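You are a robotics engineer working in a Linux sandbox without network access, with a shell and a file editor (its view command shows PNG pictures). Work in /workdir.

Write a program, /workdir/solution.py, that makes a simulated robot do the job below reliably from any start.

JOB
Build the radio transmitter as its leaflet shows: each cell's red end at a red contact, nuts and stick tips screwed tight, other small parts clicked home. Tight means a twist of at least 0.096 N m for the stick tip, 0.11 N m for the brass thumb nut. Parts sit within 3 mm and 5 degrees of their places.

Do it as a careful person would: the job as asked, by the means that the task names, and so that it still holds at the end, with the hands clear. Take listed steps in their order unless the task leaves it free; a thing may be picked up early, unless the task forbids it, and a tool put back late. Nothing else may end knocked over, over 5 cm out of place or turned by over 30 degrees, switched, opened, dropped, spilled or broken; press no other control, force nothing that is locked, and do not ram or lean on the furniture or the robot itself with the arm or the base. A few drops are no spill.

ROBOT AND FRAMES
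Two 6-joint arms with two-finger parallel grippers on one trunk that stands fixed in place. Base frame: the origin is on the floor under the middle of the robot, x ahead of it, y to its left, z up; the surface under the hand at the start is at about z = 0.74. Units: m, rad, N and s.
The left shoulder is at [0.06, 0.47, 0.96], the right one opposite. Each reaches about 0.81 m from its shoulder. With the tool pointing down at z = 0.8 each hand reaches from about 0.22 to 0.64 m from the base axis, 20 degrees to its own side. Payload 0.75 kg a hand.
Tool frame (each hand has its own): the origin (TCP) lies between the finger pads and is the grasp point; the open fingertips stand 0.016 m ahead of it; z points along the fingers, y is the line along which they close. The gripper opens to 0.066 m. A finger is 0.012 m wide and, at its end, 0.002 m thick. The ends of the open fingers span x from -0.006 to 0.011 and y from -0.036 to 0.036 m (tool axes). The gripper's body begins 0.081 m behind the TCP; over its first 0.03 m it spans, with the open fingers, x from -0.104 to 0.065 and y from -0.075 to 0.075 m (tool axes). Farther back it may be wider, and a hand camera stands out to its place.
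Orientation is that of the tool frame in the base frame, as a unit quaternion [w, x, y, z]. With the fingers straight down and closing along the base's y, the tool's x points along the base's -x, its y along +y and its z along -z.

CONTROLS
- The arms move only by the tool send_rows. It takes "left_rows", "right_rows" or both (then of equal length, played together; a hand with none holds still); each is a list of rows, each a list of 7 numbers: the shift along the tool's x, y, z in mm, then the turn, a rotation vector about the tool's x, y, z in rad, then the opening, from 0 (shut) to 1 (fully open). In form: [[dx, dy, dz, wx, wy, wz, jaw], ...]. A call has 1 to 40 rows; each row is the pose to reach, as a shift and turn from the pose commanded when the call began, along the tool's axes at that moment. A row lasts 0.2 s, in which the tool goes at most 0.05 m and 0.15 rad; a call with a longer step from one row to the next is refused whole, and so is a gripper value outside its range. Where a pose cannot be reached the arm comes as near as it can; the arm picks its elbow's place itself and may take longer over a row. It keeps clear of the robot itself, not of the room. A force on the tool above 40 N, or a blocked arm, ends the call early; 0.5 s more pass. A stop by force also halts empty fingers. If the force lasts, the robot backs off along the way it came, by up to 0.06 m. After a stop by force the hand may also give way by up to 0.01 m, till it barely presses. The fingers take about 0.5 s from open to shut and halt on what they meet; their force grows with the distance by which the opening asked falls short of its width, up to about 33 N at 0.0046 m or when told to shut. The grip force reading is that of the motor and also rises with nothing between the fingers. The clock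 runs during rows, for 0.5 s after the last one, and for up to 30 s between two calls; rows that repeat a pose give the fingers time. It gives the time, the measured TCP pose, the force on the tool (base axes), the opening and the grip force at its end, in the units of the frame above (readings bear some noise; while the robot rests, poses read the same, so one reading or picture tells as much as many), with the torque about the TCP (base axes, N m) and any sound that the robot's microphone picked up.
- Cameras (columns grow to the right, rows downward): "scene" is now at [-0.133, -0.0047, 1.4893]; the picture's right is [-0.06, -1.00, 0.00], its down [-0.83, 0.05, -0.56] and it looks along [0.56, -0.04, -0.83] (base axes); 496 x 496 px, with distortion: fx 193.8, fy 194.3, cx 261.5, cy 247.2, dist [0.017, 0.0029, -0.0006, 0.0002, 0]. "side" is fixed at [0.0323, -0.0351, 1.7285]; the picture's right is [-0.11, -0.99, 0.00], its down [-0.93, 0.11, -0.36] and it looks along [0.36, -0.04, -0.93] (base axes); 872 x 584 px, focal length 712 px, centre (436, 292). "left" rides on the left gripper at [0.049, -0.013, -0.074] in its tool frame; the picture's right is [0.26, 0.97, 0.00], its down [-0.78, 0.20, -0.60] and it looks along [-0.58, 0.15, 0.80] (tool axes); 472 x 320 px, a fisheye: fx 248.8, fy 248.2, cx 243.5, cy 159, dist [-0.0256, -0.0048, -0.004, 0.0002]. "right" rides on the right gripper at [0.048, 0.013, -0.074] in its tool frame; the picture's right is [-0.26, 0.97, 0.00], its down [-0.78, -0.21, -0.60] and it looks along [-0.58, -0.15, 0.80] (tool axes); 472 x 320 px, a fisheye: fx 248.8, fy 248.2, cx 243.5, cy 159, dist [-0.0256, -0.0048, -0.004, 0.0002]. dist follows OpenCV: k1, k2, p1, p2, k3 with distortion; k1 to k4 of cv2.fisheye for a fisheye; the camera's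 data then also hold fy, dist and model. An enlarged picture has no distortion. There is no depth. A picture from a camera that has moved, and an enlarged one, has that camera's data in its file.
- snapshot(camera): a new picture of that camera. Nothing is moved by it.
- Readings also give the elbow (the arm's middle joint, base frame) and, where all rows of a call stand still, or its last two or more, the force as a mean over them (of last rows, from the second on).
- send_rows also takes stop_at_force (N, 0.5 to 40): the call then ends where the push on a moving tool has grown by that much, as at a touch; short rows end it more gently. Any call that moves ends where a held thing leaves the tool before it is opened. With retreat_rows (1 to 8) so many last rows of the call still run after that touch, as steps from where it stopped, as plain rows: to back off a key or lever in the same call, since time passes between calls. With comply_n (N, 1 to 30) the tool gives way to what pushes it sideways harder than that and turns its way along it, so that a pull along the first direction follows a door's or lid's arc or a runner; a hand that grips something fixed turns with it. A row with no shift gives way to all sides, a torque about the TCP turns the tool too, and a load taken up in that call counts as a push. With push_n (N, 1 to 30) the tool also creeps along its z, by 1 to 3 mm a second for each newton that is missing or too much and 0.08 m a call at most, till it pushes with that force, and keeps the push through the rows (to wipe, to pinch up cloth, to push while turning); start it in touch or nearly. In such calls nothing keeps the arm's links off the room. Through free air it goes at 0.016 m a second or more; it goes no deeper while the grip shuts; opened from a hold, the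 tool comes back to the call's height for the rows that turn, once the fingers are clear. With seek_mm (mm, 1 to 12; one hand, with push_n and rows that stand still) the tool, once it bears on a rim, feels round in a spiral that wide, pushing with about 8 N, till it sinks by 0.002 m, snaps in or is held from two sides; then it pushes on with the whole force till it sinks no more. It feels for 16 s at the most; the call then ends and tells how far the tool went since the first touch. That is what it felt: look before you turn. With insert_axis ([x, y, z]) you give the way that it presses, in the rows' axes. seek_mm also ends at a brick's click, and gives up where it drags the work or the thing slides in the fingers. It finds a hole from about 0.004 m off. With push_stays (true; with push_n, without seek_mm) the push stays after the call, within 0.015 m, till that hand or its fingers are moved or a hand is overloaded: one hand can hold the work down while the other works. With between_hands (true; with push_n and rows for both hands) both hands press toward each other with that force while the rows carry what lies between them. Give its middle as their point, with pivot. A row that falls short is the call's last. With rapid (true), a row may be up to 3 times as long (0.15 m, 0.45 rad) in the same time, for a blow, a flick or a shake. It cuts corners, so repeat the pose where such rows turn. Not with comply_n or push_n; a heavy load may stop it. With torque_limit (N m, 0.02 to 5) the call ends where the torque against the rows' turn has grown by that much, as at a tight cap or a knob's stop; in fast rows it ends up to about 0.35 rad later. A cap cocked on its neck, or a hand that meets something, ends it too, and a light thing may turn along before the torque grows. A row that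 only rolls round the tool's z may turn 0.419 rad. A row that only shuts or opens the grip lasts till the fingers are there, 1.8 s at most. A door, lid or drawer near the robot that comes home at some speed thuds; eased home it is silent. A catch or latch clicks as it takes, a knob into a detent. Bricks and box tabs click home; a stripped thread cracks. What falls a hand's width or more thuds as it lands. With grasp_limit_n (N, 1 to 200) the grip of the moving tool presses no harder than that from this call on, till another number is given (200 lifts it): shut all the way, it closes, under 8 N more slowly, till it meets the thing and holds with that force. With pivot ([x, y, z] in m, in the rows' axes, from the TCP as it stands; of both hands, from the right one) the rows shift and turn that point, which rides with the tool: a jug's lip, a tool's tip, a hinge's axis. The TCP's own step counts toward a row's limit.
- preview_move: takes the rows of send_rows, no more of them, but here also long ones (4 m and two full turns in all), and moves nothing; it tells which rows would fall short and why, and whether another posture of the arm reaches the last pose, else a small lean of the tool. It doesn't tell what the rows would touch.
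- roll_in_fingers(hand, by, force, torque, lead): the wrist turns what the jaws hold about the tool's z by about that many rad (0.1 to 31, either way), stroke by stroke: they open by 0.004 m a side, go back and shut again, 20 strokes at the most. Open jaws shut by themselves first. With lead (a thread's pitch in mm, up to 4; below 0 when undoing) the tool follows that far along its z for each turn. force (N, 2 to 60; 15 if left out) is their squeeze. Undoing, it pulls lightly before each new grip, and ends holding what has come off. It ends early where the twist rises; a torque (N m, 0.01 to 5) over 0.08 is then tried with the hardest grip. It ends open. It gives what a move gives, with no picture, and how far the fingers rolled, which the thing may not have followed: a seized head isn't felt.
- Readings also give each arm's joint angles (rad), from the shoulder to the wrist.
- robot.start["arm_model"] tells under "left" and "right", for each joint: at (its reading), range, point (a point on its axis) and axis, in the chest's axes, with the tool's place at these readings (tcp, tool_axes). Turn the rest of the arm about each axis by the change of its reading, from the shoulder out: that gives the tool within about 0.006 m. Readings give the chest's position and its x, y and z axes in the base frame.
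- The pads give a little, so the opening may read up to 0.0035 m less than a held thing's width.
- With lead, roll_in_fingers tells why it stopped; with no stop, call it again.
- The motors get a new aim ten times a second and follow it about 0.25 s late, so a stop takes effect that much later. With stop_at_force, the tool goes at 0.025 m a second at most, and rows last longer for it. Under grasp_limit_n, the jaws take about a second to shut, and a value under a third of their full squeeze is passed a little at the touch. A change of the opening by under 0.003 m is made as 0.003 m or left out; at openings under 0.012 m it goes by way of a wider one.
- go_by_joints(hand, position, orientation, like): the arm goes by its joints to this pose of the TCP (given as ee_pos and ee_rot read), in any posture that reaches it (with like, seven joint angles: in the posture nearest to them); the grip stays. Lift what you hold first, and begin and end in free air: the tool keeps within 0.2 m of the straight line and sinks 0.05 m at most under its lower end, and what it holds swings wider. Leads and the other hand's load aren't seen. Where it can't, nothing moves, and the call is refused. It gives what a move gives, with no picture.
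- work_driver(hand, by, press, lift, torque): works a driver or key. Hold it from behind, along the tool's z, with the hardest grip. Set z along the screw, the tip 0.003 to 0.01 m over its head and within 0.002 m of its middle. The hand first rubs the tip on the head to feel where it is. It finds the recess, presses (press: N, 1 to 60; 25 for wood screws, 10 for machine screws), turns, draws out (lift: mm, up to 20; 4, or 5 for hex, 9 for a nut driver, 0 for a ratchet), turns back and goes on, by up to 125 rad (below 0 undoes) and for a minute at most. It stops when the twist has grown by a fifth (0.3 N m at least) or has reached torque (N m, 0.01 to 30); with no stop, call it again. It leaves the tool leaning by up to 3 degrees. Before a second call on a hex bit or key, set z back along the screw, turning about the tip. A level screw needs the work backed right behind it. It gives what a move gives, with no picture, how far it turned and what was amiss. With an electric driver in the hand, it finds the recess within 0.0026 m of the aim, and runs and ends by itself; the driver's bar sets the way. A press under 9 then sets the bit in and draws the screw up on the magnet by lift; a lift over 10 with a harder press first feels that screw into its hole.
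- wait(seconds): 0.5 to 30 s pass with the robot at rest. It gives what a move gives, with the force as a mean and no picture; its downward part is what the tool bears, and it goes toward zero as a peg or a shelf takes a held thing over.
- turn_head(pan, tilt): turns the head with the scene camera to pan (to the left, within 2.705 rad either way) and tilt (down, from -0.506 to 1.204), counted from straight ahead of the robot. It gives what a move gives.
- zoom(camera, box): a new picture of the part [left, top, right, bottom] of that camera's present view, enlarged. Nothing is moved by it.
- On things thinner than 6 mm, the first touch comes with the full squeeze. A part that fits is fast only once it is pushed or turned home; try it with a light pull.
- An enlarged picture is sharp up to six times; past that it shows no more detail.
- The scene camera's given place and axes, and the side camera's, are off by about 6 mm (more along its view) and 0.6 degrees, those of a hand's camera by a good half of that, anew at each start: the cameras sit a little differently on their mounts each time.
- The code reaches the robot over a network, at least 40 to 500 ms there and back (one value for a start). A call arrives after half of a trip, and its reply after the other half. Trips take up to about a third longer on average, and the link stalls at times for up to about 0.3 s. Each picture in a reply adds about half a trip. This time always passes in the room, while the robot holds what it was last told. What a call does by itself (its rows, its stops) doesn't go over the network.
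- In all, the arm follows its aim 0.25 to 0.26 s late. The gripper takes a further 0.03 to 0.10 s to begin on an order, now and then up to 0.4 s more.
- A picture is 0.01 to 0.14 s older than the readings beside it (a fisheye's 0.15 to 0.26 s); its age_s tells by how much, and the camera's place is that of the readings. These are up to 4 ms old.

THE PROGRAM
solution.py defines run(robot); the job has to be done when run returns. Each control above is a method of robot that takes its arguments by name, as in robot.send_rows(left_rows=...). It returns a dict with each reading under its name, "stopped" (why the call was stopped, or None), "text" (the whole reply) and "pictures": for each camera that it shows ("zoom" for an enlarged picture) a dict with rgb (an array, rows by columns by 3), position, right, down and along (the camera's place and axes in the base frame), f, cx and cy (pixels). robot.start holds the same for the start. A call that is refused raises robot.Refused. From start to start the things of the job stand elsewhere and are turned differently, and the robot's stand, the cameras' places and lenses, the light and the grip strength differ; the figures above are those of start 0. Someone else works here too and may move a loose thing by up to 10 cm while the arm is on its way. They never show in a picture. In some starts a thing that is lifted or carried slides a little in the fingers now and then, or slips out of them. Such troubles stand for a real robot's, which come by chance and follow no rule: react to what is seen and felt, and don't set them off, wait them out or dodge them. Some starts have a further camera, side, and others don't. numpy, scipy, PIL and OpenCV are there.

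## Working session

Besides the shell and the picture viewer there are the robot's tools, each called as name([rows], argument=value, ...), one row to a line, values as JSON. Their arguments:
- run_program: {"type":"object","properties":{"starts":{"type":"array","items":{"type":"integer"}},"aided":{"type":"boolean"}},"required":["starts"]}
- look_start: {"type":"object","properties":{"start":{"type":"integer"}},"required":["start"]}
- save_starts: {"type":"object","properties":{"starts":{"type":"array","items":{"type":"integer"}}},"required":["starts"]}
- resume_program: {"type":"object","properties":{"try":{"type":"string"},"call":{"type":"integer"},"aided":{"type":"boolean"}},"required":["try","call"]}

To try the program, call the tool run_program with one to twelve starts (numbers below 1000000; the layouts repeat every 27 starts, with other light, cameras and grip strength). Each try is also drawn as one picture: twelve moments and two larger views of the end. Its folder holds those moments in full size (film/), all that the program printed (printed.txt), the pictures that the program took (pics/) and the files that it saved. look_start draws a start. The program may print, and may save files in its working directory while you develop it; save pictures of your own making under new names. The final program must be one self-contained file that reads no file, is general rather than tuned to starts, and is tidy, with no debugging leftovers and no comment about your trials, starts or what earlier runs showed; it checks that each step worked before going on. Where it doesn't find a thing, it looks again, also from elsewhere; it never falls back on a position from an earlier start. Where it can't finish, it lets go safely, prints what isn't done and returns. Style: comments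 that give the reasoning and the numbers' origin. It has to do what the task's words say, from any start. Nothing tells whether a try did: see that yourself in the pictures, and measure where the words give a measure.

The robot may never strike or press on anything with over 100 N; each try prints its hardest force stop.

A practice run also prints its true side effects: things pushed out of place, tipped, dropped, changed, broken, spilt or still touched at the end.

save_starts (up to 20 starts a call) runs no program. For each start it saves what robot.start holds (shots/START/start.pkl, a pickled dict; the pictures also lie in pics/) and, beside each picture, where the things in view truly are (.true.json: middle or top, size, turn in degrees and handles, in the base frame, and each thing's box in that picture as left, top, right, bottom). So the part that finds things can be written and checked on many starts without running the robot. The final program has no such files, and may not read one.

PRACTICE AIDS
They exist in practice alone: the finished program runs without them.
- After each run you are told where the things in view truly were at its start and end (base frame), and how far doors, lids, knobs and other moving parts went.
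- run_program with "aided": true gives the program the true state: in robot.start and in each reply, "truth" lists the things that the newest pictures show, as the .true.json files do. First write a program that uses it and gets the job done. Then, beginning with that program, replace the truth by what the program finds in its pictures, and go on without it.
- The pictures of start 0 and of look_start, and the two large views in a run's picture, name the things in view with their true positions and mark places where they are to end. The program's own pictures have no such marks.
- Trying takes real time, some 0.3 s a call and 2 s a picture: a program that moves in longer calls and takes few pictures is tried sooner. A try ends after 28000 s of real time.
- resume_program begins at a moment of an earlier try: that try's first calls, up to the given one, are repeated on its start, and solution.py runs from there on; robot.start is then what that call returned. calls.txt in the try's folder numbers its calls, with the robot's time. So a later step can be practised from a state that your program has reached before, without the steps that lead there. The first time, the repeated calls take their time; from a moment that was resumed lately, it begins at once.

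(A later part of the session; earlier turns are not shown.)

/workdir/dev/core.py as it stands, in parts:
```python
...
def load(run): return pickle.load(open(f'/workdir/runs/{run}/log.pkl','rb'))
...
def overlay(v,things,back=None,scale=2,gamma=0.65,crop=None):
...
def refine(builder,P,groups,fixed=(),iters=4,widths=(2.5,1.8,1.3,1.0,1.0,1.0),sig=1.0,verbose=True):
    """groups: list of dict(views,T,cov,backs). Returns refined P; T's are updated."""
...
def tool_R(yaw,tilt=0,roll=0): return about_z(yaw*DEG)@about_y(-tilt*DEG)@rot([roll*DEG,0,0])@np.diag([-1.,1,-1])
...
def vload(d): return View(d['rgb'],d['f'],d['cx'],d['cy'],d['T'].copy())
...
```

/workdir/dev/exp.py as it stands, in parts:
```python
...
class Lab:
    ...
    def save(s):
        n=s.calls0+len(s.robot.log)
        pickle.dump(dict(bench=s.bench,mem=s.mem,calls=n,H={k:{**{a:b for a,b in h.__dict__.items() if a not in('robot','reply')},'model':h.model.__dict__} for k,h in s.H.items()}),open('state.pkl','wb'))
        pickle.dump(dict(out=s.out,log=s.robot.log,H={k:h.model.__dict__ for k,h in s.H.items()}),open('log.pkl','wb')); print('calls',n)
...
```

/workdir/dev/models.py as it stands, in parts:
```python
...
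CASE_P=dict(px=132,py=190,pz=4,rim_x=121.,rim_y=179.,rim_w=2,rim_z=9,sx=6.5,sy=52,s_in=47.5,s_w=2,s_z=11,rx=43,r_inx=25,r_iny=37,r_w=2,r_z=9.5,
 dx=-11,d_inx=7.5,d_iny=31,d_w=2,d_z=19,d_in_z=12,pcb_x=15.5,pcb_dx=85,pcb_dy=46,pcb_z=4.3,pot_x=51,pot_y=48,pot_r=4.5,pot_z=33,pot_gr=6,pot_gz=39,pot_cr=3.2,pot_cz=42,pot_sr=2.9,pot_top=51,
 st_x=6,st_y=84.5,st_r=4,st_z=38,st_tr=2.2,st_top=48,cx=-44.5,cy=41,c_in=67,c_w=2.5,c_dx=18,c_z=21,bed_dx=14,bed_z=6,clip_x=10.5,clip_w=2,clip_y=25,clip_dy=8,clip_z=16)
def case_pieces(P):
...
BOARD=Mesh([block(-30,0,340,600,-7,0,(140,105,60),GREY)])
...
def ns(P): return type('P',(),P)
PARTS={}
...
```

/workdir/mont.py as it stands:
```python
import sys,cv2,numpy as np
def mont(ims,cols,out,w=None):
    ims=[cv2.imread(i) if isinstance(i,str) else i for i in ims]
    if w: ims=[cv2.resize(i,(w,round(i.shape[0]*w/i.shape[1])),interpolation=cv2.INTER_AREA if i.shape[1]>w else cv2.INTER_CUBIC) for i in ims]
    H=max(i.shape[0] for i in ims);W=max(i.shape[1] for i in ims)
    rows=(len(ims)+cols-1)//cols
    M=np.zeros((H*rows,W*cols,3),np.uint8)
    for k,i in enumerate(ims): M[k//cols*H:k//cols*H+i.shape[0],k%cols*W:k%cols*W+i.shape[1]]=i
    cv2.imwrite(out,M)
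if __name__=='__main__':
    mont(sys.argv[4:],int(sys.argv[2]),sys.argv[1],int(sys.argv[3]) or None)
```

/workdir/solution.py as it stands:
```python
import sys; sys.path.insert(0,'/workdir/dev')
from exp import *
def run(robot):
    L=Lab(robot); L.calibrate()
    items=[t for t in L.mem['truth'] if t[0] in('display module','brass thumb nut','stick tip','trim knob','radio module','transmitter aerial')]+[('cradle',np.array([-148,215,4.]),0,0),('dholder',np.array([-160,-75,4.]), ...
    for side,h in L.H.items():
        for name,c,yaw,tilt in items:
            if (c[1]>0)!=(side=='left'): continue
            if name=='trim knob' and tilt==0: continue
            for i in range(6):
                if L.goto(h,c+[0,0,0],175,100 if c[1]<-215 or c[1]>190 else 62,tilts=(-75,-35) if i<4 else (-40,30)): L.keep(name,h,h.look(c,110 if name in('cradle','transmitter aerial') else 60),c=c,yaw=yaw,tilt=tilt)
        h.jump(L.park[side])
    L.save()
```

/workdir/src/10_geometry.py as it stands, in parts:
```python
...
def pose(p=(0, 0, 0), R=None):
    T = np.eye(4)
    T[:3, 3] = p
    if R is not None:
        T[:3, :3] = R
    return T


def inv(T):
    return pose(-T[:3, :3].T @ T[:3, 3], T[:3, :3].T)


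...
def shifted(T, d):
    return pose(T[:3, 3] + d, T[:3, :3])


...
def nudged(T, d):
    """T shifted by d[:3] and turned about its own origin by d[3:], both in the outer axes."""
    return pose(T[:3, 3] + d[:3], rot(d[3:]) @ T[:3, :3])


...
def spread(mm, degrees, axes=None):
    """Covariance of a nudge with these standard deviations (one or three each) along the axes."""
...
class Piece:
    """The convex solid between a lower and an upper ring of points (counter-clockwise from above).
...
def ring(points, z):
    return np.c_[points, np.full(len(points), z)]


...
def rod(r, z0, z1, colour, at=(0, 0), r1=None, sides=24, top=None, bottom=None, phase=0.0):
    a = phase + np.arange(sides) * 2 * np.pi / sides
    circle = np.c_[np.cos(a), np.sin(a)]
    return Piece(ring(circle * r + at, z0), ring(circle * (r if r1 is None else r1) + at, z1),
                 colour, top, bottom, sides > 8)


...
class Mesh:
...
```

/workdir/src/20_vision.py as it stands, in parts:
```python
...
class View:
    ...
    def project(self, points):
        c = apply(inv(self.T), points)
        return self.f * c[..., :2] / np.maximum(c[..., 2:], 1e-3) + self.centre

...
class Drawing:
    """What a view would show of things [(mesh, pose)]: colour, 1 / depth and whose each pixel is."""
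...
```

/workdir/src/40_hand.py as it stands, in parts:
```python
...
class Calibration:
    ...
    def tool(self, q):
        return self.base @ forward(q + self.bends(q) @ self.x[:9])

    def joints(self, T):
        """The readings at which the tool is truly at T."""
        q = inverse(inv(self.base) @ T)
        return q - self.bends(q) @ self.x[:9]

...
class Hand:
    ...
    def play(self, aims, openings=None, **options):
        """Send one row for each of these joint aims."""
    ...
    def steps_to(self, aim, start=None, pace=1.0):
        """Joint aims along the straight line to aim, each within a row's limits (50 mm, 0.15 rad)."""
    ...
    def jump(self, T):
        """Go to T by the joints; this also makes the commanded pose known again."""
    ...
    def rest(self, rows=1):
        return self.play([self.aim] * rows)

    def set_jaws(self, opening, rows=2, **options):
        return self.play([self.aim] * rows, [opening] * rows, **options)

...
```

View /tmp/m1.png

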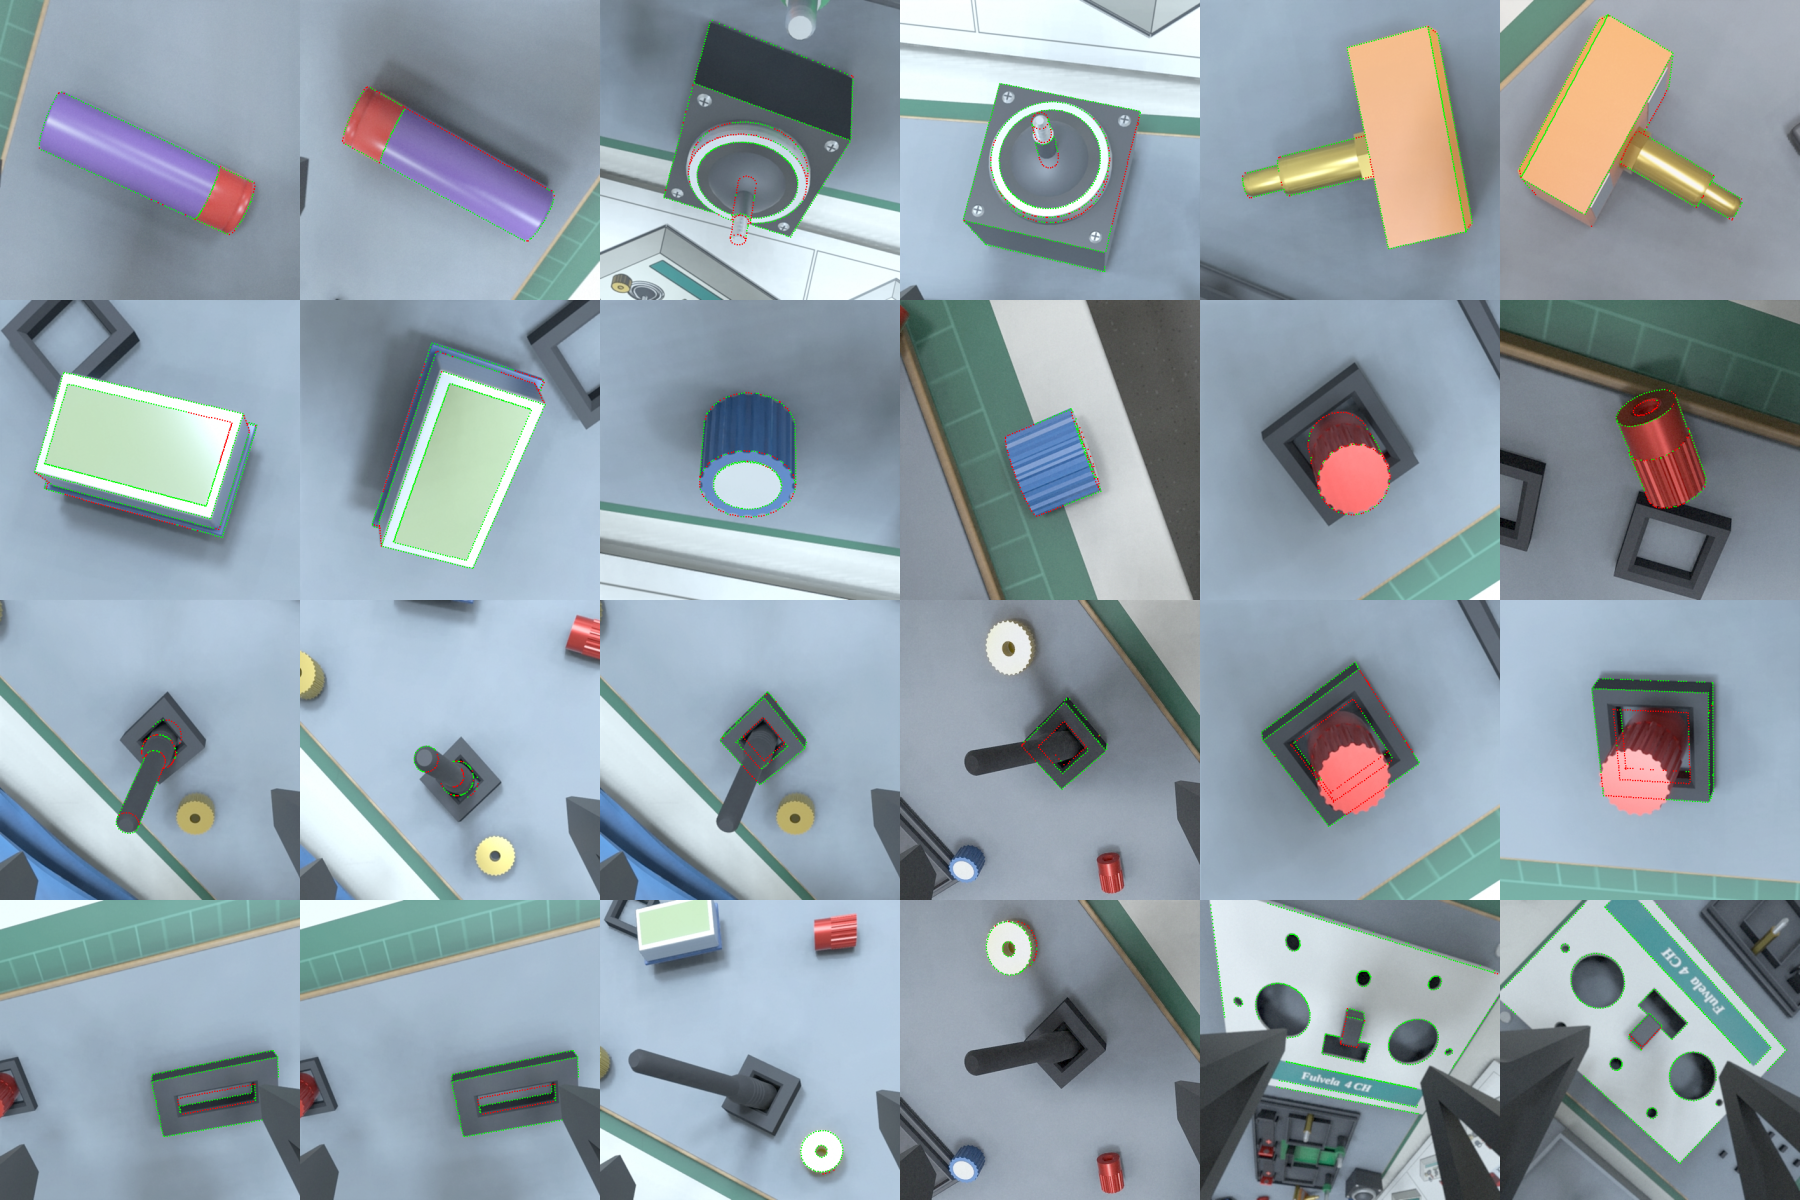

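```bash
cd /workdir; for r in 009 010 011; do echo "#### $r"; cat runs/${r}_start0/solution.py; head -c 1800 runs/${r}_start0/printed.txt; done
```

```text
#### 009
import sys; sys.path.insert(0,'/workdir/dev')
from core import *
from base import Dev,DOWN,tool
def run(robot):
    d=Dev(robot)
    d.goj('left',[0.33,0.42,1.0],DOWN)
    h='right'
    p=np.array([0.44,-0.10,0.86]); R=tool(45,0)
    d.goj(h,p,R); d.call('wait',seconds=1)
    q0=inverse(pose(p*1000-SHOULDERS[h],R)); cur=[q0.copy()]
    def send(qs,tag):
        T0=forward(cur[0]); rows=[]
        for q in qs:
            M=inv(T0)@forward(q); rows.append([*map(float,M[:3,3]),*map(float,rotvec(M[:3,:3])),1.])
        d.call('send_rows',right_rows=rows); cur[0]=qs[-1].copy(); d.log[-1].update(tag=tag,cmd=qs[-1].copy())
    def wait(s,tag): d.call('wait',seconds=s); d.log[-1].update(tag=tag,cmd=cur[0].copy())
    for j in range(6):
        for s in [1]*12+[-1]*24+[1]*12:
            send([cur[0]+np.eye(6)[j]*s*(0.004 if j==1 else 0.0025)],f'A{j}')
    d.save()
    print(robot.preview_move(right_rows=[[1,0,0,0,0,0,1],[2,0,0,0,0,0,1]])['text'])
    print(robot.preview_move(right_rows=[[-100,0,0,0,0,0,1]])['text'])
every row is in reach
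right hand would fall short: row 1 (row 1: joint 2 at its end (1 is at the shoulder); short by 0.034 m and 0.0 rad; no clear posture reaches the last pose from here; it does with the tool turned by [0.367, -0.367, 0.0] rad about the base axes)
#### 010
import sys; sys.path.insert(0,'/workdir/dev')
from core import *
from base import Dev,DOWN,tool
def run(robot):
    d=Dev(robot)
    d.goj('left',[0.33,0.42,1.0],DOWN)
    h='right'; rng=np.random.default_rng(0)
    res={}
    for name,p,R in (('a',np.array([0.44,-0.10,0.85]),tool(45,0)),('b',np.array([0.52,-0.02,0.85]),tool(0,25))):
        d.goj(h,p,R); d.call('wait',seconds=1)
        T0=pose(p*1000-SHOULDERS[h],R); cur=[T0]
        def send(Ts):
            rows=[]
            for T in Ts:
                M=inv(cur[0])@T; rows.append([*map(float,M[:3,3]),*map(float,rotvec(M[:3,:3])),1.])
            d.call('send_rows',right_rows=rows); cur[0]=Ts[-1]
            return forward(fuse(d.r,h))
        band=np.array([5,18,-8,6,-6,6])*1e-3
        def anneal(C,n=10,a0=1.5,hold=1):
            q=inverse(C); return [forward(q+band*a0*(1-k/n)*(-1)**k) for k in range(n) for _ in range(hold)]+[C]*2
        strat={'plain':lambda C:[C],
          'anneal':anneal,
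          'anneal2':lambda C:anneal(C,8,1.3,2),
          'down':lambda C:[shifted(C,[0,0,z]) for z in (25,25,25,18,12,8,5,3,1.5,0,0)],
          'downslow':lambda C:[shifted(C,[0,0,z]) for z in (25,25,25,18,14,11,9,7,6,5,4,3,2.5,2,1.5,1,0.5,0,0)],
          'up':lambda C:[shifted(C,[0,0,-z]) for z in (25,25,25,18,12,8,5,3,1.5,0,0)]}
        for s,f in strat.items():
            off=np.zeros(6); out=[]
            for i in range(14):
                G=nudged(T0,np.r_[rng.uniform(-2,2,3),0,0,0]); C=nudged(G,off)
                T=send(f(C)); out.append(gap(C,T))
                off=-np.mean(out,0)
            out=np.array(out)[2:]*np.r_[1,1,1,1000,1000,1000]
            print(name,s,'mean',out.mean(0),'sd',out.std(0,ddof=1))
    d.save()
a plain mean [ -3.5191  -2.5922 -13.1901 -21.189   22.5706  -1.3236] sd [1.4389 0.9468 2.5053 3.2058 3.1227 1.2638]
a anneal mean [ -3.1268  -3.1579 -13.9655 -21.7905  22.1822   1.6084] sd [0.8924 0.7118 1.9455 2.5866 2.6726 1.894 ]
a anneal2 mean [ -3.7466  -3.1615 -13.5959 -21.8915  21.6601  -0.8153] sd [0.5798 0.916  1.489  2.2643 2.6205 1.9167]
a down mean [-1.2987 -1.5749 -4.5995 -9.561   7.8495  1.6966] sd [0.7348 0.7443 1.5813 1.9201 2.6478 2.9174]
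a downslow mean [ -1.5815  -1.6612  -5.4477 -12.1379  10.3729   0.0863] sd [0.8337 0.6312 1.5728 1.6634 3.0791 3.6667]
a up mean [ -5.0247  -4.2451 -23.4217 -33.4675  33.8844  -3.7199] sd [0.9137 0.8131 0.9385 1.562  2.2282 2.4376]
b plain mean [ -2.9669  -4.0349 -21.9775 -28.4507  24.9184  -1.2088] sd [0.7049 1.5299 4.4231 6.3859 5.654  2.0899]
b anneal mean [ -2.967   -3.0409 -19.4386 -25.2884  24.2653  -0.1119] sd [1.0002 1.1922 4.3716 4.5332 5.5595 3.0709]
b anneal2 mean [ -2.7614  -3.1366 -17.7785 -23.7551  22.975   -2.3512] sd [0.7965 1.0387 3.8498 4.31   2.9564 1.7602]
b down mean [ -2.181   -2.7098 -15.4038 -20.2953  21.8831   1.8146] sd [1.0564 1.174  5.5923 6.9044 6.0316 2.5941]
b downslow mean [ -2.7778  -2.3366 -14.0302 -18.0083  21.1679   2.862 ] sd [0.9472 0.5839 4.0463 4.6655 4.5553 2.1771]
b up mean [ -3.7429  -4.3828 -26.5796 -34.6998  27.706   -2.2229] sd [1.0205 0.9921 4.0528 5.0219 4.4908 2.5299]
#### 011
import sys; sys.path.insert(0,'/workdir/dev')
from core import *
from base import Dev,DOWN,tool
np.set_printoptions(precision=1)
def run(robot):
    d=Dev(robot)
    d.goj('left',[0.33,0.42,1.0],DOWN)
    h='right'; rng=np.random.default_rng(0)
    for name,p,R in (('b',np.array([0.52,-0.02,0.85]),tool(0,25)),):
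        d.goj(h,p,R); d.call('wait',seconds=1)
        T0=pose(p*1000-SHOULDERS[h],R); cur=[T0]; print(inverse(T0))
        def send(Ts,tag):
            rows=[]
            for T in Ts:
                M=inv(cur[0])@T; rows.append([*map(float,M[:3,3]),*map(float,rotvec(M[:3,:3])),1.])
            d.call('send_rows',right_rows=rows); cur[0]=Ts[-1]
            q=fuse(d.r,h)
            print(tag,str(gap(Ts[-1],forward(q))[:3]).replace('  ',' '),np.round((q-inverse(Ts[-1]))*1000).astype(int).tolist())
        for i in range(5): send([T0],'zero')
        for i in range(3): send([T0]*10,'zero10')
        for i in range(7): send([shifted(T0,[0,0,z]) for z in (25,25,25,18,12,8,5,3,1.5,0,0)],'down')
        for i in range(5): send([shifted(T0,[0,0,z]) for z in (25,25,25,12,0)],'fast')
        for i in range(5):
            d.goj(h,p+[0,0,0.03],R); d.goj(h,p,R); d.call('wait',seconds=1); q=fuse(d.r,h); print('goj',gap(T0,forward(q))[:3],np.round((q-inverse(T0))*1000).astype(int).tolist())
    d.save()
[ 0.9  1.   0.6 -0.4  1.2  1. ]
zero [ -4.9 -1.8 -11. ] [4, 12, 7, 2, 9, -2]
zero [ -4.7 -1.7 -10.9] [4, 12, 7, 2, 8, -2]
zero [ -4.5 -1.7 -11.1] [4, 13, 7, 2, 8, -2]
zero [ -4.4 -1.6 -11. ] [4, 14, 5, 2, 8, -2]
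zero [ -4.4 -1.6 -11. ] [4, 14, 5, 2, 8, -2]
zero10 [ -3.5 -1. -11. ] [3, 15, 4, 2, 3, 0]
zero10 [ -3.4 -1.4 -11.7] [3, 15, 6, 0, 2, 0]
zero10 [ -3.5 -1.7 -12.2] [3, 15, 7, 0, 2, 0]
down [ -4.  -2. -13.1] [3, 15, 10, 1, 2, 1]
down [-3.2 -0.8 -9.4] [3, 15, -1, 2, 7, 0]
down [-1.7 -1.4 -9.3] [0, 15, -1, 2, 4, 0]
down [-2.3 -2. -9.9] [1, 15, 0, 2, 7, -2]
down [ -2.5 -2.6 -11.1] [0, 15, 4, 2, 6, -2]
down [ -2.6 -2.8 -12.8] [0, 15, 9, 0, 1, 1]
down [ -2.5 -2.2 -11.9] [0, 15, 5, 2, 2, 0]
fast [ -2.5 -2.4 -12. ] [0, 15, 6, 2, 2, 0]
fast [ -2.3 -2.3 -10.8] [0, 15, 2, 2, 5, 0]
fast [-1.4 -1.3 -7.3] [0, 14, -7, 2, 9, -2]
fast [-0.7 -0.5 -6. ] [0, 19, -19, 2, 15, -2]
fast [-1.1 -0.8 -8.2] [0, 19, -14, 2, 11, -2]
goj [ -2.4  -2.  -12.7] [1, 20, -1, 2, 5, 0]
goj [ -2.8  -2.7 -14.8] [0, 20, 5, 2, 2, 1]
goj [ -2.2  -1.7 -11.6] [1, 19, -3, 2, 6, -2]
goj [ -2.4  -2.1 -13.1] [0, 20, 1, 2, 4, -2]
goj [ -2.3  -2.1 -12.1] [0, 19, -1, 2, 6, 0]
```

```bash
cd /workdir; cat >> dev/models.py <<'E'
for n,u in dict(cell=dict(r=9,band=52,top=64.3),stick=dict(w=46,h=29.5,ro=18.3,ri=15.5,rz=34.5,sr=2.8,sz=49.5,tr=2.2),radio=dict(h=16,c=1.5,pr=3.8,pz=35,tr=2.4),
  display=dict(pz=7,bz=8.6,wx=21.4,wy=39.4,gx=17,gy=36),knob=dict(r=9),tip=dict(r=6.4,kr=6.6),aerial=dict(r=6.4,z1=26,z2=34,r2=4.5,r3=3.8),aholder=dict(i=17,w=6,h=12),tholder=dict(i=15,w=4,h=5),dholder=dict(ix=7.4,iy=31.4,w=9,h=8),nut=dict(r=9.85,hr=2.8),
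  cover=dict(h=34,sr=19.8,ny=84,nr=3,pr=4.4,ax=42,ar=4.9,wdx=18.3,wdy=37.2,tx=-47,tdx=21.7,tdy=167,hdx=20,hdy=12)).items(): PARTS[n][1].update(u)
E
cat >> dev/exp.py <<'E'
def between(A,B,s): return nudged(A,gap(A,B)*s)
def glide(h,T,pace=1.0,lag=None,hold=0,**o):
    """straight line from the pose aimed at now to T"""
    lag0=h.q-h.aim if lag is None else lag
    A=h.model.tool(h.aim+lag0); g=gap(A,T)
    n=int(max(np.linalg.norm(g[:3])/40,np.linalg.norm(g[3:])/0.12)/pace)+1
    aims=[h.model.joints(between(A,T,k/n))-lag0 for k in range(1,n+1)]
    return h.play(aims+[aims[-1]]*hold,**o)
def reach(h,T,tol=1.0,ztol=2.5,n=6,verbose=False):
    for i in range(n):
        e=gap(h.T,T)
        if verbose: print('  reach',e[:3],e[3:]/DEG)
        if np.hypot(*e[:2])<tol and abs(e[2])<ztol: break
        d=h.model.joints(T)-h.q
        h.play(h.steps_to(h.aim+d)+[h.aim+d])
    return gap(h.T,T)
def brief(r): return {k:v for k,v in r.items() if k not in('pictures','truth','text') and not k.startswith(('left_','right_','chest','head'))}
def tail(r): return ' | '.join(l for l in r['text'].split('\n') if not l.startswith(('left_','right_','chest','head','time_s','truth')))[:600]
def st(h,tag,r=None):
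    T=h.T; print('%-10s p'%tag,T[:3,3],'F',h.force,'M',h.torque,'w %.1f'%h.width,'gf',h.reply[h.side+'_finger_force'],'lag',np.round((h.q-h.aim)*1000).astype(int), tail(r) if r else '')
E
cat > solution.py <<'E'
import sys; sys.path.insert(0,'/workdir/dev')
from exp import *
def run(robot):
    L=Lab(robot,'013_start1'); h=L.H['right']
    P=pose([-105,-110,60],tool_R(0,0))
    h.jump(shifted(P,[0,0,60])); h.set_jaws(10); glide(h,P,hold=1); reach(h,shifted(P,[0,0,-35]),verbose=True)
    r=h.rest(2); print(r.keys()); print(r['text'])
    B=h.model.tool(h.aim)
    for k in range(1,16):
        r=h.play([h.model.joints(shifted(B,[0,0,-2.5*k]))]*2); st(h,'down%d'%k,r)
        if r['stopped']: break
    for k in range(14,2,-2):
        r=h.play([h.model.joints(shifted(B,[0,0,-2.5*k]))]*2); st(h,'up%d'%k,r)
    glide(h,P,hold=1); reach(h,shifted(P,[0,0,-38])); st(h,'hover')
    r=h.play([h.aim]*10,push_n=10); st(h,'push10',r)
    r=h.rest(2); st(h,'rest',r)
    r=h.play([h.aim]*10,push_n=20); st(h,'push20',r)
    r=h.rest(2); st(h,'rest',r)
    h.jump(P); reach(h,shifted(P,[0,0,-32])); st(h,'hover')
    r=glide(h,shifted(P,[0,0,-60]),pace=0.1,stop_at_force=4); st(h,'stop4',r)
    r=h.rest(2); st(h,'rest',r)
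    h.jump(shifted(P,[0,0,60]))
    L.save()
E
```

```text
(no output)
```

resume_program(try="013_start1", call=157, aided=true)

```text
start 1: the program ran to its end; ended at 236 s after 42 calls; force stops 3, the hardest at 47 N; side effects: none; picture: runs/014_start1/film.png
truly, at the start (base frame, m): stick unit middle [0.595, -0.07, 0.776], turned -98.0 degrees; stick unit middle [0.592, -0.288, 0.776], turned -64.0 degrees; transmitter cover middle [0.51, 0.185, 0.773], turned 0.0 degrees; lithium cell middle [0.286, 0.205, 0.757], turned 4.0 degrees; stick tip middle [0.32, -0.17, 0.758], turned -90.0 degrees; trim knob middle [0.594, -0.137, 0.756], turned -74.0 degrees; brass thumb nut middle [0.34, -0.299, 0.754], turned -76.0 degrees; lithium cell middle [0.331, 0.087, 0.757], turned -3.0 degrees; stick tip middle [0.431, -0.189, 0.755], turned 29.0 degrees; trim knob middle [0.571, -0.22, 0.756], turned -157.0 degrees; brass thumb nut middle [0.475, -0.287, 0.754], turned -162.0 degrees; display module middle [0.357, -0.219, 0.757], turned 34.0 degrees; radio module middle [0.513, -0.147, 0.76], turned 124.0 degrees; transmitter aerial middle [0.435, -0.275, 0.794], turned -90.0 degrees; folded club t-shirt middle [0.43, -0.468, 0.771], turned -89.0 degrees; folded club t-shirt middle [0.438, -0.463, 0.75], turned -91.0 degrees
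truly, at the end (base frame, m): stick unit middle [0.595, -0.07, 0.776], turned -98.0 degrees; stick unit middle [0.592, -0.288, 0.776], turned -64.0 degrees; transmitter cover middle [0.51, 0.185, 0.773], turned 0.0 degrees; lithium cell middle [0.286, 0.205, 0.757], turned 4.0 degrees; stick tip middle [0.32, -0.17, 0.758], turned -90.0 degrees; trim knob middle [0.594, -0.137, 0.756], turned -74.0 degrees; brass thumb nut middle [0.34, -0.299, 0.754], turned -76.0 degrees; lithium cell middle [0.331, 0.087, 0.757], turned -3.0 degrees; stick tip middle [0.43, -0.187, 0.754], turned 119.0 degrees; trim knob middle [0.571, -0.22, 0.756], turned -157.0 degrees; brass thumb nut middle [0.475, -0.287, 0.754], turned -162.0 degrees; display module middle [0.357, -0.219, 0.757], turned 34.0 degrees; radio module middle [0.514, -0.146, 0.76], turned 124.0 degrees; transmitter aerial middle [0.425, -0.286, 0.794], turned -92.0 degrees; grey project board middle [0.455, -0.02, 0.75], turned -90.0 degrees; transmitter case middle [0.485, -0.02, 0.773], turned -90.0 degrees
ow a turn about the tool's z of: [2.269, -3.84] | stops so far: 3, the hardest at 47 N
up8        p [-103.09 -105.94   15.75] F [-6.1 -6.1 22.3] M [-0.28  0.34 -0.03] w 11.3 gf 4.0 lag [  5 -14   9   0  10  -1] right joints allow a turn about the tool's z of: [2.269, -3.84] | stops so far: 3, the hardest at 47 N
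up6        p [-103.32 -106.29   15.74] F [-5.4 -4.4 14.1] M [-0.06  0.15 -0.02] w 10.9 gf 2.1 lag [ 5 -4  9  0  2 -1] right joints allow a turn about the tool's z of: [2.269, -3.84] | stops so far: 3, the hardest at 47 N
up4        p [-103.4  -106.61   15.76] F [-1.3 -1.1  4.5] M [0.02 0.   0.02] w 10.1 gf 0.2 lag [ 4  7  9  0 -8 -1] right joints allow a turn about the tool's z of: [2.269, -3.84] | stops so far: 3, the hardest at 47 N
hover      p [-105.47 -109.27   21.66] F [ 0.  -0.7  0.8] M [0.02 0.01 0.02] w 10.1 gf 0.1 lag [-5 11 -4  4  4 -8] 
push10     p [-105.69 -109.94   15.74] F [-2.62 -2.89 10.62] M [0.08 0.05 0.01] w 10.1 gf 0.0 lag [-5 24 -3  2 -6 -8] right joints allow a turn about the tool's z of: [2.269, -3.84] | stops so far: 3, the hardest at 47 N
rest       p [-105.69 -109.94   15.74] F [ 0.18 -0.01  5.81] M [ 0.03  0.06 -0.04] w 10.1 gf 0.0 lag [-5 24 -3  2 -6 -8] right joints allow a turn about the tool's z of: [2.269, -3.84] | stops so far: 3, the hardest at 47 N
push20     p [-105.41 -109.62   15.7 ] F [-6.45 -6.76 20.04] M [-0.19  0.25  0.03] w 10.1 gf 0.9 lag [-5 24 -3  2 -9 -8] right joints allow a turn about the tool's z of: [2.269, -3.84] | stops so far: 3, the hardest at 47 N
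rest       p [-105.41 -109.62   15.7 ] F [-4.52 -5.22 17.91] M [-0.13  0.26 -0.01] w 10.1 gf 0.7 lag [-5 24 -3  2 -9 -8] right joints allow a turn about the tool's z of: [2.269, -3.84] | stops so far: 3, the hardest at 47 N
hover      p [-104.71 -108.43   26.05] F [ 2.2  2.5 -0.8] M [-0.07  0.04 -0.02] w 10.1 gf 0.2 lag [-1 19  4  3  1 -3] 
stop4      p [-104.09 -107.97   16.26] F [-1.  -1.9 -0.1] M [ 0.09 -0.03 -0.02] w 10.1 gf 0.1 lag [ 0 18  3  0  3  0] right joints allow a turn about the tool's z of: [2.269, -3.84] | stops so far: 3, the hardest at 47 N | stopped in row 7 (right hand): the force on the tool changed by as much as was asked; the commanded pose now lies on the row's line, as far along as the tool got
rest       p [-104.9  -108.75   16.17] F [ 0.02  0.24 -0.03] M [-0.02 -0.02 -0.02] w 10.1 gf 0.0 lag [ 0 18  3  0  8  0] right joints allow a turn about the tool's z of: [2.269, -3.84] | stops so far: 3, the hardest at 47 N
calls 199
```

```bash
cd /workdir; cut -c1-330 runs/014_start1/printed.txt | sed 's/right joints allow a turn.*N//' | head -50
```

```text
  reach [ -1.87  -2.21 -38.5 ] [-0.55  0.42  0.17]
  reach [1.43 1.1  0.52] [-0.03  0.01 -0.03]
  reach [2.04 1.84 2.89] [ 0.19 -0.19 -0.02]
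  reach [-0.45 -0.68  0.02] [ 0.17 -0.19 -0.08]
dict_keys(['stopped', 'text', 'time_s', 'left_ee_pos', 'left_ee_rot', 'left_contact_force', 'left_mean force', 'left_ft_torque', 'left_gripper_width', 'left_finger_force', 'left_joint angles', 'left_elbow', 'right_ee_pos', 'right_ee_rot', 'right_contact_force', 'right_mean force', 'right_ft_torque', 'right_gripper_width', 'right
time_s: 196.6
left_ee_pos: [0.3346, 0.4158, 1.011]
left_ee_rot: [-0.006, 0.017, 0.999, -0.043]
left_contact_force: [-0.1, 0.0, 0.9]
left_mean force: [-0.12, -0.03, 0.16]
left_ft_torque: [0.0, 0.0, 0.0]
left_gripper_width: 0.0659
left_finger_force: 0.2
left_joint angles: [0.133, -0.244, 0.0, 2.002, 0.089, 1.389, 0.08]
left_elbow: [0.045, 0.472, 1.2652]
right_ee_pos: [0.3804, -0.1233, 0.7733]
right_ee_rot: [0.018, -0.036, 0.999, -0.003]
right_contact_force: [-2.2, -1.9, 0.8]
right_mean force: [-2.38, -2.11, 0.57]
right_ft_torque: [0.09, -0.04, -0.01]
right_gripper_width: 0.0101
right_finger_force: 0.0
right_joint angles: [0.838, 0.667, 0.0, 1.573, -0.038, 0.881, 0.789]
right_elbow: [0.2152, -0.2969, 1.1589]
right joints allow a turn about the tool's z of: [2.269, -3.84]
chest position: [-0.0, 0.0002, 0.96]
chest axes: [[1.0, 0.0, 0.0], [0.0, 1.0, 0.0], [0.0, 0.0, 1.0]]
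head pan, tilt: [0.089, 0.922]
down1      p [-105.   -109.84   22.64] F [-2.7 -1.8  1.5] M [-0.01  0.05 -0.03] w 10.1 gf 0.1 lag [ 1  6 12  3  4 -3] right joints allow a turn about the tool's z of: [2.269, -3.84]
down2      p [-104.79 -109.51   19.85] F [-1.7 -1.5  1.8] M [-0.04  0.06 -0.05] w 10.1 gf 0.0 lag [ 1  9  9  4  7 -4] right joints allow a turn about the tool's z of: [2.269, -3.84]
down3      p [-104.79 -109.66   17.7 ] F [-1.2 -3.5  0.5] M [-0.07  0.07 -0.01] w 10.1 gf 0.1 lag [ 1  8  8  3  8 -3] right joints allow a turn about the tool's z of: [2.269, -3.84]
down4      p [-104.67 -109.33   15.87] F [-2.1 -2.9  3. ] M [-0.09  0.13  0.  ] w 10.1 gf 0.1 lag [ 1  8  7  4 10 -3] right joints allow a turn about the tool's z of: [2.269, -3.84]
down5      p [-104.03 -108.69   15.81] F [-3.2 -2.7  6.5] M [-0.03  0.07 -0.05] w 9.7 gf 0.0 lag [ 1  3  6  4 12 -3] right joints allow a turn about the tool's z of: [2.269, -3.84]
down6      p [-103.74 -108.35   15.86] F [-3.8 -4.1 13.1] M [-0.05  0.15  0.  ] w 9.4 gf 0.1 lag [ 1 -2  5  4 16 -3] right joints allow a turn about the tool's z of: [2.269, -3.84]
down7      p [-103.57 -108.32   15.74] F [-7.4 -7.3 17.4] M [-0.08  0.18 -0.01] w 9.0 gf 0.0 lag [ 1 -7  5  4 20 -4] right joints allow a turn about the tool's z of: [2.269, -3.84]
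down8      p [-103.59 -108.28   15.69] F [-7.1 -7.1 20.6] M [-0.11  0.23  0.01] w 9.0 gf 0.0 lag [  1 -12   5   4  25  -4] right joints allow a turn about the tool's z of: [2.269, -3.84]
down9      p [-103.49 -108.03   15.63] F [-9.1 -8.6 25.6] M [-0.14  0.24  0.01] w 9.0 gf 0.1 lag [  1 -18   6   4  29  -4] right joints allow a turn about the tool's z of: [2.269, -3.84]
down10     p [-103.45 -108.     15.59] F [-15.1 -15.1  31.2] M [-0.07  0.24  0.04] w 9.0 gf 0.1 lag [  1 -23   6   4  34  -4] right joints allow a turn about the tool's z of: [2.269, -3.84]
down11     p [-103.62 -108.36   15.93] F [-2.3 -3.1  7.3] M [ 0.01 -0.01 -0.04] w 9.4 gf 0.0 lag [ 0 18  3  0  3  0]  (the readings are from after t
up14       p [-103.21 -106.49   15.9 ] F [-0.7 -1.2  5.6] M [ 0.    0.04 -0.01] w 10.5 gf 1.1 lag [ 0 18  3  0  3  0]  (the readings are from after 
up12       p [-103.2  -106.14   15.84] F [-1.  -1.5  7.6] M [-0.07  0.09  0.03] w 10.9 gf 2.2 lag [ 0 18  3  0  3  0]  (the readings are from after 
up10       p [-102.93 -105.71   15.59] F [-8.5 -8.7 28.4] M [-0.46  0.5  -0.01] w 11.7 gf 5.1 lag [  5 -24   7   0  21  -1] 
up8        p [-103.09 -105.94   15.75] F [-6.1 -6.1 22.3] M [-0.28  0.34 -0.03] w 11.3 gf 4.0 lag [  5 -14   9   0  10  -1] 
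up6        p [-103.32 -106.29   15.74] F [-5.4 -4.4 14.1] M [-0.06  0.15 -0.02] w 10.9 gf 2.1 lag [ 5 -4  9  0  2 -1] 
up4        p [-103.4  -106.61   15.76] F [-1.3 -1.1  4.5] M [0.02 0.   0.02] w 10.1 gf 0.2 lag [ 4  7  9  0 -8 -1] 
hover      p [-105.47 -109.27   21.66] F [ 0.  -0.7  0.8] M [0.02 0.01 0.02] w 10.1 gf 0.1 lag [-5 11 -4  4  4 -8] 
push10     p [-105.69 -109.94   15.74] F [-2.62 -2.89 10.62] M [0.08 0.05 0.01] w 10.1 gf 0.0 lag [-5 24 -3  2 -6 -8] 
rest       p [-105.69 -109.94   15.74] F [ 0.18 -0.01  5.81] M [ 0.03  0.06 -0.04] w 10.1 gf 0.0 lag [-5 24 -3  2 -6 -8] 
push20     p [-105.41 -109.62   15.7 ] F [-6.45 -6.76 20.04] M [-0.19  0.25  0.03] w 10.1 gf 0.9 lag [-5 24 -3  2 -9 -8] 
rest       p [-105.41 -109.62   15.7 ] F [-4.52 -5.22 17.91] M [-0.13  0.26 -0.01] w 10.1 gf 0.7 lag [-5 24 -3  2 -9 -8] 
```

```bash
cd /workdir; cat > /tmp/a.py <<'E'
import sys; sys.path.insert(0,'/workdir/dev')
from core import *
L=load('012_start1'); A=L['out']; ims=[]
for i in (20,22,53,55):
    o=A[i]; v=vload(o['v']); v.T=inv(o['tool'])@v.T; w=o['width']; print(i,w,v.T[:3,3])
    im=cv2.resize((255*(v.rgb[...,::-1]/255.)**0.55).astype(np.uint8),None,fx=1.7,fy=1.7,interpolation=cv2.INTER_CUBIC)
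    s=1 if o['side']=='left' else -1
    P=lambda p:tuple(np.round((v.project(np.array(p,float))+0.5)*1.7).astype(int))
    for sg in (s,-s):
      for z in (16,10,0,-10,-20,-30):
        cv2.line(im,P([-20,sg*w/2,z]),P([30,sg*w/2,z]),(0,255,255),1); cv2.putText(im,str(z),P([-20,sg*w/2,z]),0,0.4,(0,0,255))
      for x in (-20,-10,0,10,20,30):
        cv2.line(im,P([x,sg*w/2,16]),P([x,sg*w/2,-30]),(0,255,0) if x==0 else (255,255,0),1); cv2.putText(im,str(x),P([x,sg*w/2,16]),0,0.4,(255,0,0))
    ims.append(im)
mont(ims,2,'/tmp/m1.png')
E
python3 /tmp/a.py
```

```text
20 65.9 [ 47.24 -15.8  -76.2 ]
22 35.9 [ 47.24 -15.8  -76.2 ]
53 65.9 [ 53.28  14.95 -77.22]
55 35.9 [ 53.28  14.95 -77.22]
```

View /tmp/m1.png

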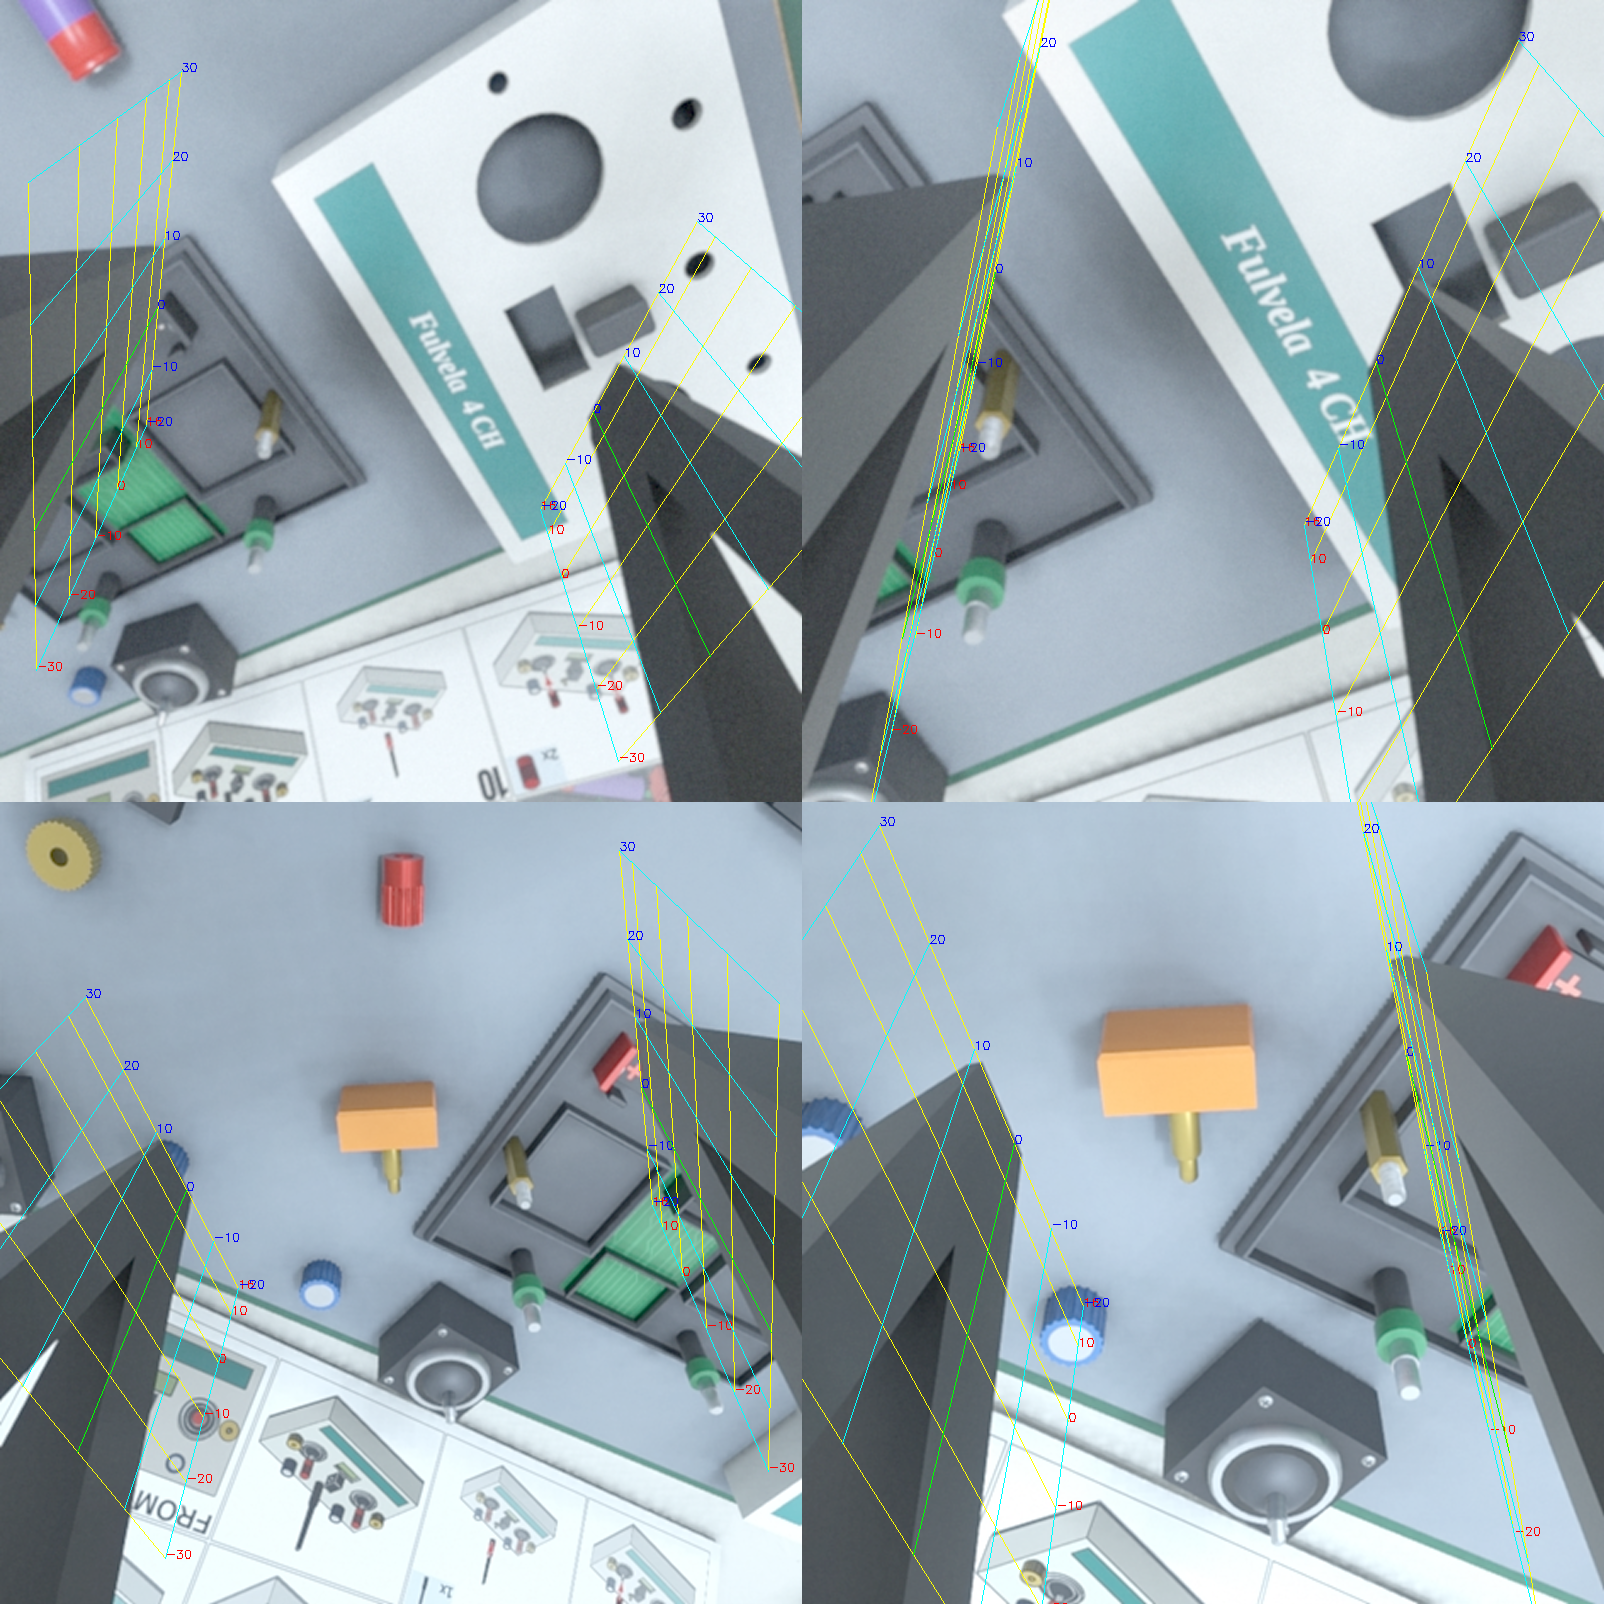

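```bash
cd /workdir; cat > /tmp/a.py <<'E'
import sys; sys.path.insert(0,'/workdir/dev')
from core import *
L=load('012_start1'); A=L['out']; ims=[]
FP=dict(x0=-0.8,x1=9.5,b0=-17,b1=13,t=2,tb=22,o0=-12,o1=12,dy=0,zt=16,ot0=-0.5,ot1=9.2)
def fp(P,w):
    P=ns(P); o=[]
    for s in (1,-1):
        y=w/2+P.dy
        def r(a0,a1,c0,c1,t,z):
            pts=np.array([[a0,s*y],[a1,s*y],[c1,s*(y+t)],[c0,s*(y+t)]]); return ring(pts if s>0 else pts[::-1],z)
        o.append(Piece(r(P.b0,P.b1,P.o0,P.o1,P.tb,-30),r(P.x0,P.x1,P.ot0,P.ot1,P.t,P.zt),(45,45,48)))
    return o
# manual check of silhouettes
from scipy.optimize import least_squares
for i in (20,21,22,23,53,54,55,56):
    o=A[i]; v=vload(o['v']); v.T=inv(o['tool'])@v.T
    ims.append(overlay(v,[(Mesh(fp(FP,o['width'])),np.eye(4))],None,1))
mont(ims,4,'/tmp/m1.png',440)
# case
CASE_P.update(pot_cr=3,pot_cz=43)
G=[]
for o in A:
    if o['tag'] in('close','case'):
        v=vload(o['v']); G.append(dict(views=[v],backs=[Drawing(v,[(BOARD,np.eye(4)),(Mesh(fp(FP,o['width'])),o['tool'])])],T=np.eye(4),cov=spread(0.3,0.1)))
def cp(P):
    o=case_pieces(P); P=ns(P)
    return o+[rod(P.pot_cr,P.pot_gz,P.pot_cz,SILVER,(P.pot_x,s*P.pot_y)) for s in(1,-1)]
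P=refine(cp,CASE_P,G,fixed=('py',),iters=8,widths=(6,5,4,3,2,1.5,1.2),verbose=False)
ims=[overlay(g['views'][0],[(Mesh(cp(P)),g['T'])],g['backs'][0],1) for g,o in zip(G,[o for o in A if o['tag'] in('close','case')]) if o['tag']=='close']
mont(ims,4,'/tmp/m2.png',400)
E
python3 /tmp/a.py
```

```text
px=132.05, pz=5.51, rim_x=120.36, rim_y=178.83, rim_w=2.06, rim_z=11.30, sx=6.04, sy=52.17, s_in=47.01, s_w=2.30, s_z=11.47, rx=42.15, r_inx=25.07, r_iny=37.11, r_w=2.14, r_z=11.51, dx=-11.99, d_inx=9.15, d_iny=33.20, d_w=1.05, d_z=23.20, d_in_z=22.37(0.2), pcb_x=15.01, pcb_dx=84.25(0.1), pcb_dy=46.26, pcb_z=5.61, pot_x=51.09, pot_y=48.14, pot_r=4.91, pot_z=27.36(0.2), pot_gr=6.53, pot_gz=33.61, pot_cr=3.64, pot_cz=40.62, pot_sr=2.39, pot_top=50.68, st_x=6.03, st_y=84.35, st_r=4.35, st_z=36.93(0.1), st_tr=2.42, st_top=47.61(0.1), cx=-44.12, cy=41.09, c_in=66.66, c_w=2.65, c_dx=17.57, c_z=21.49, bed_dx=13.91, bed_z=8.62, clip_x=10.90, clip_w=2.03, clip_y=25.08, clip_dy=7.50, clip_z=17.98
```

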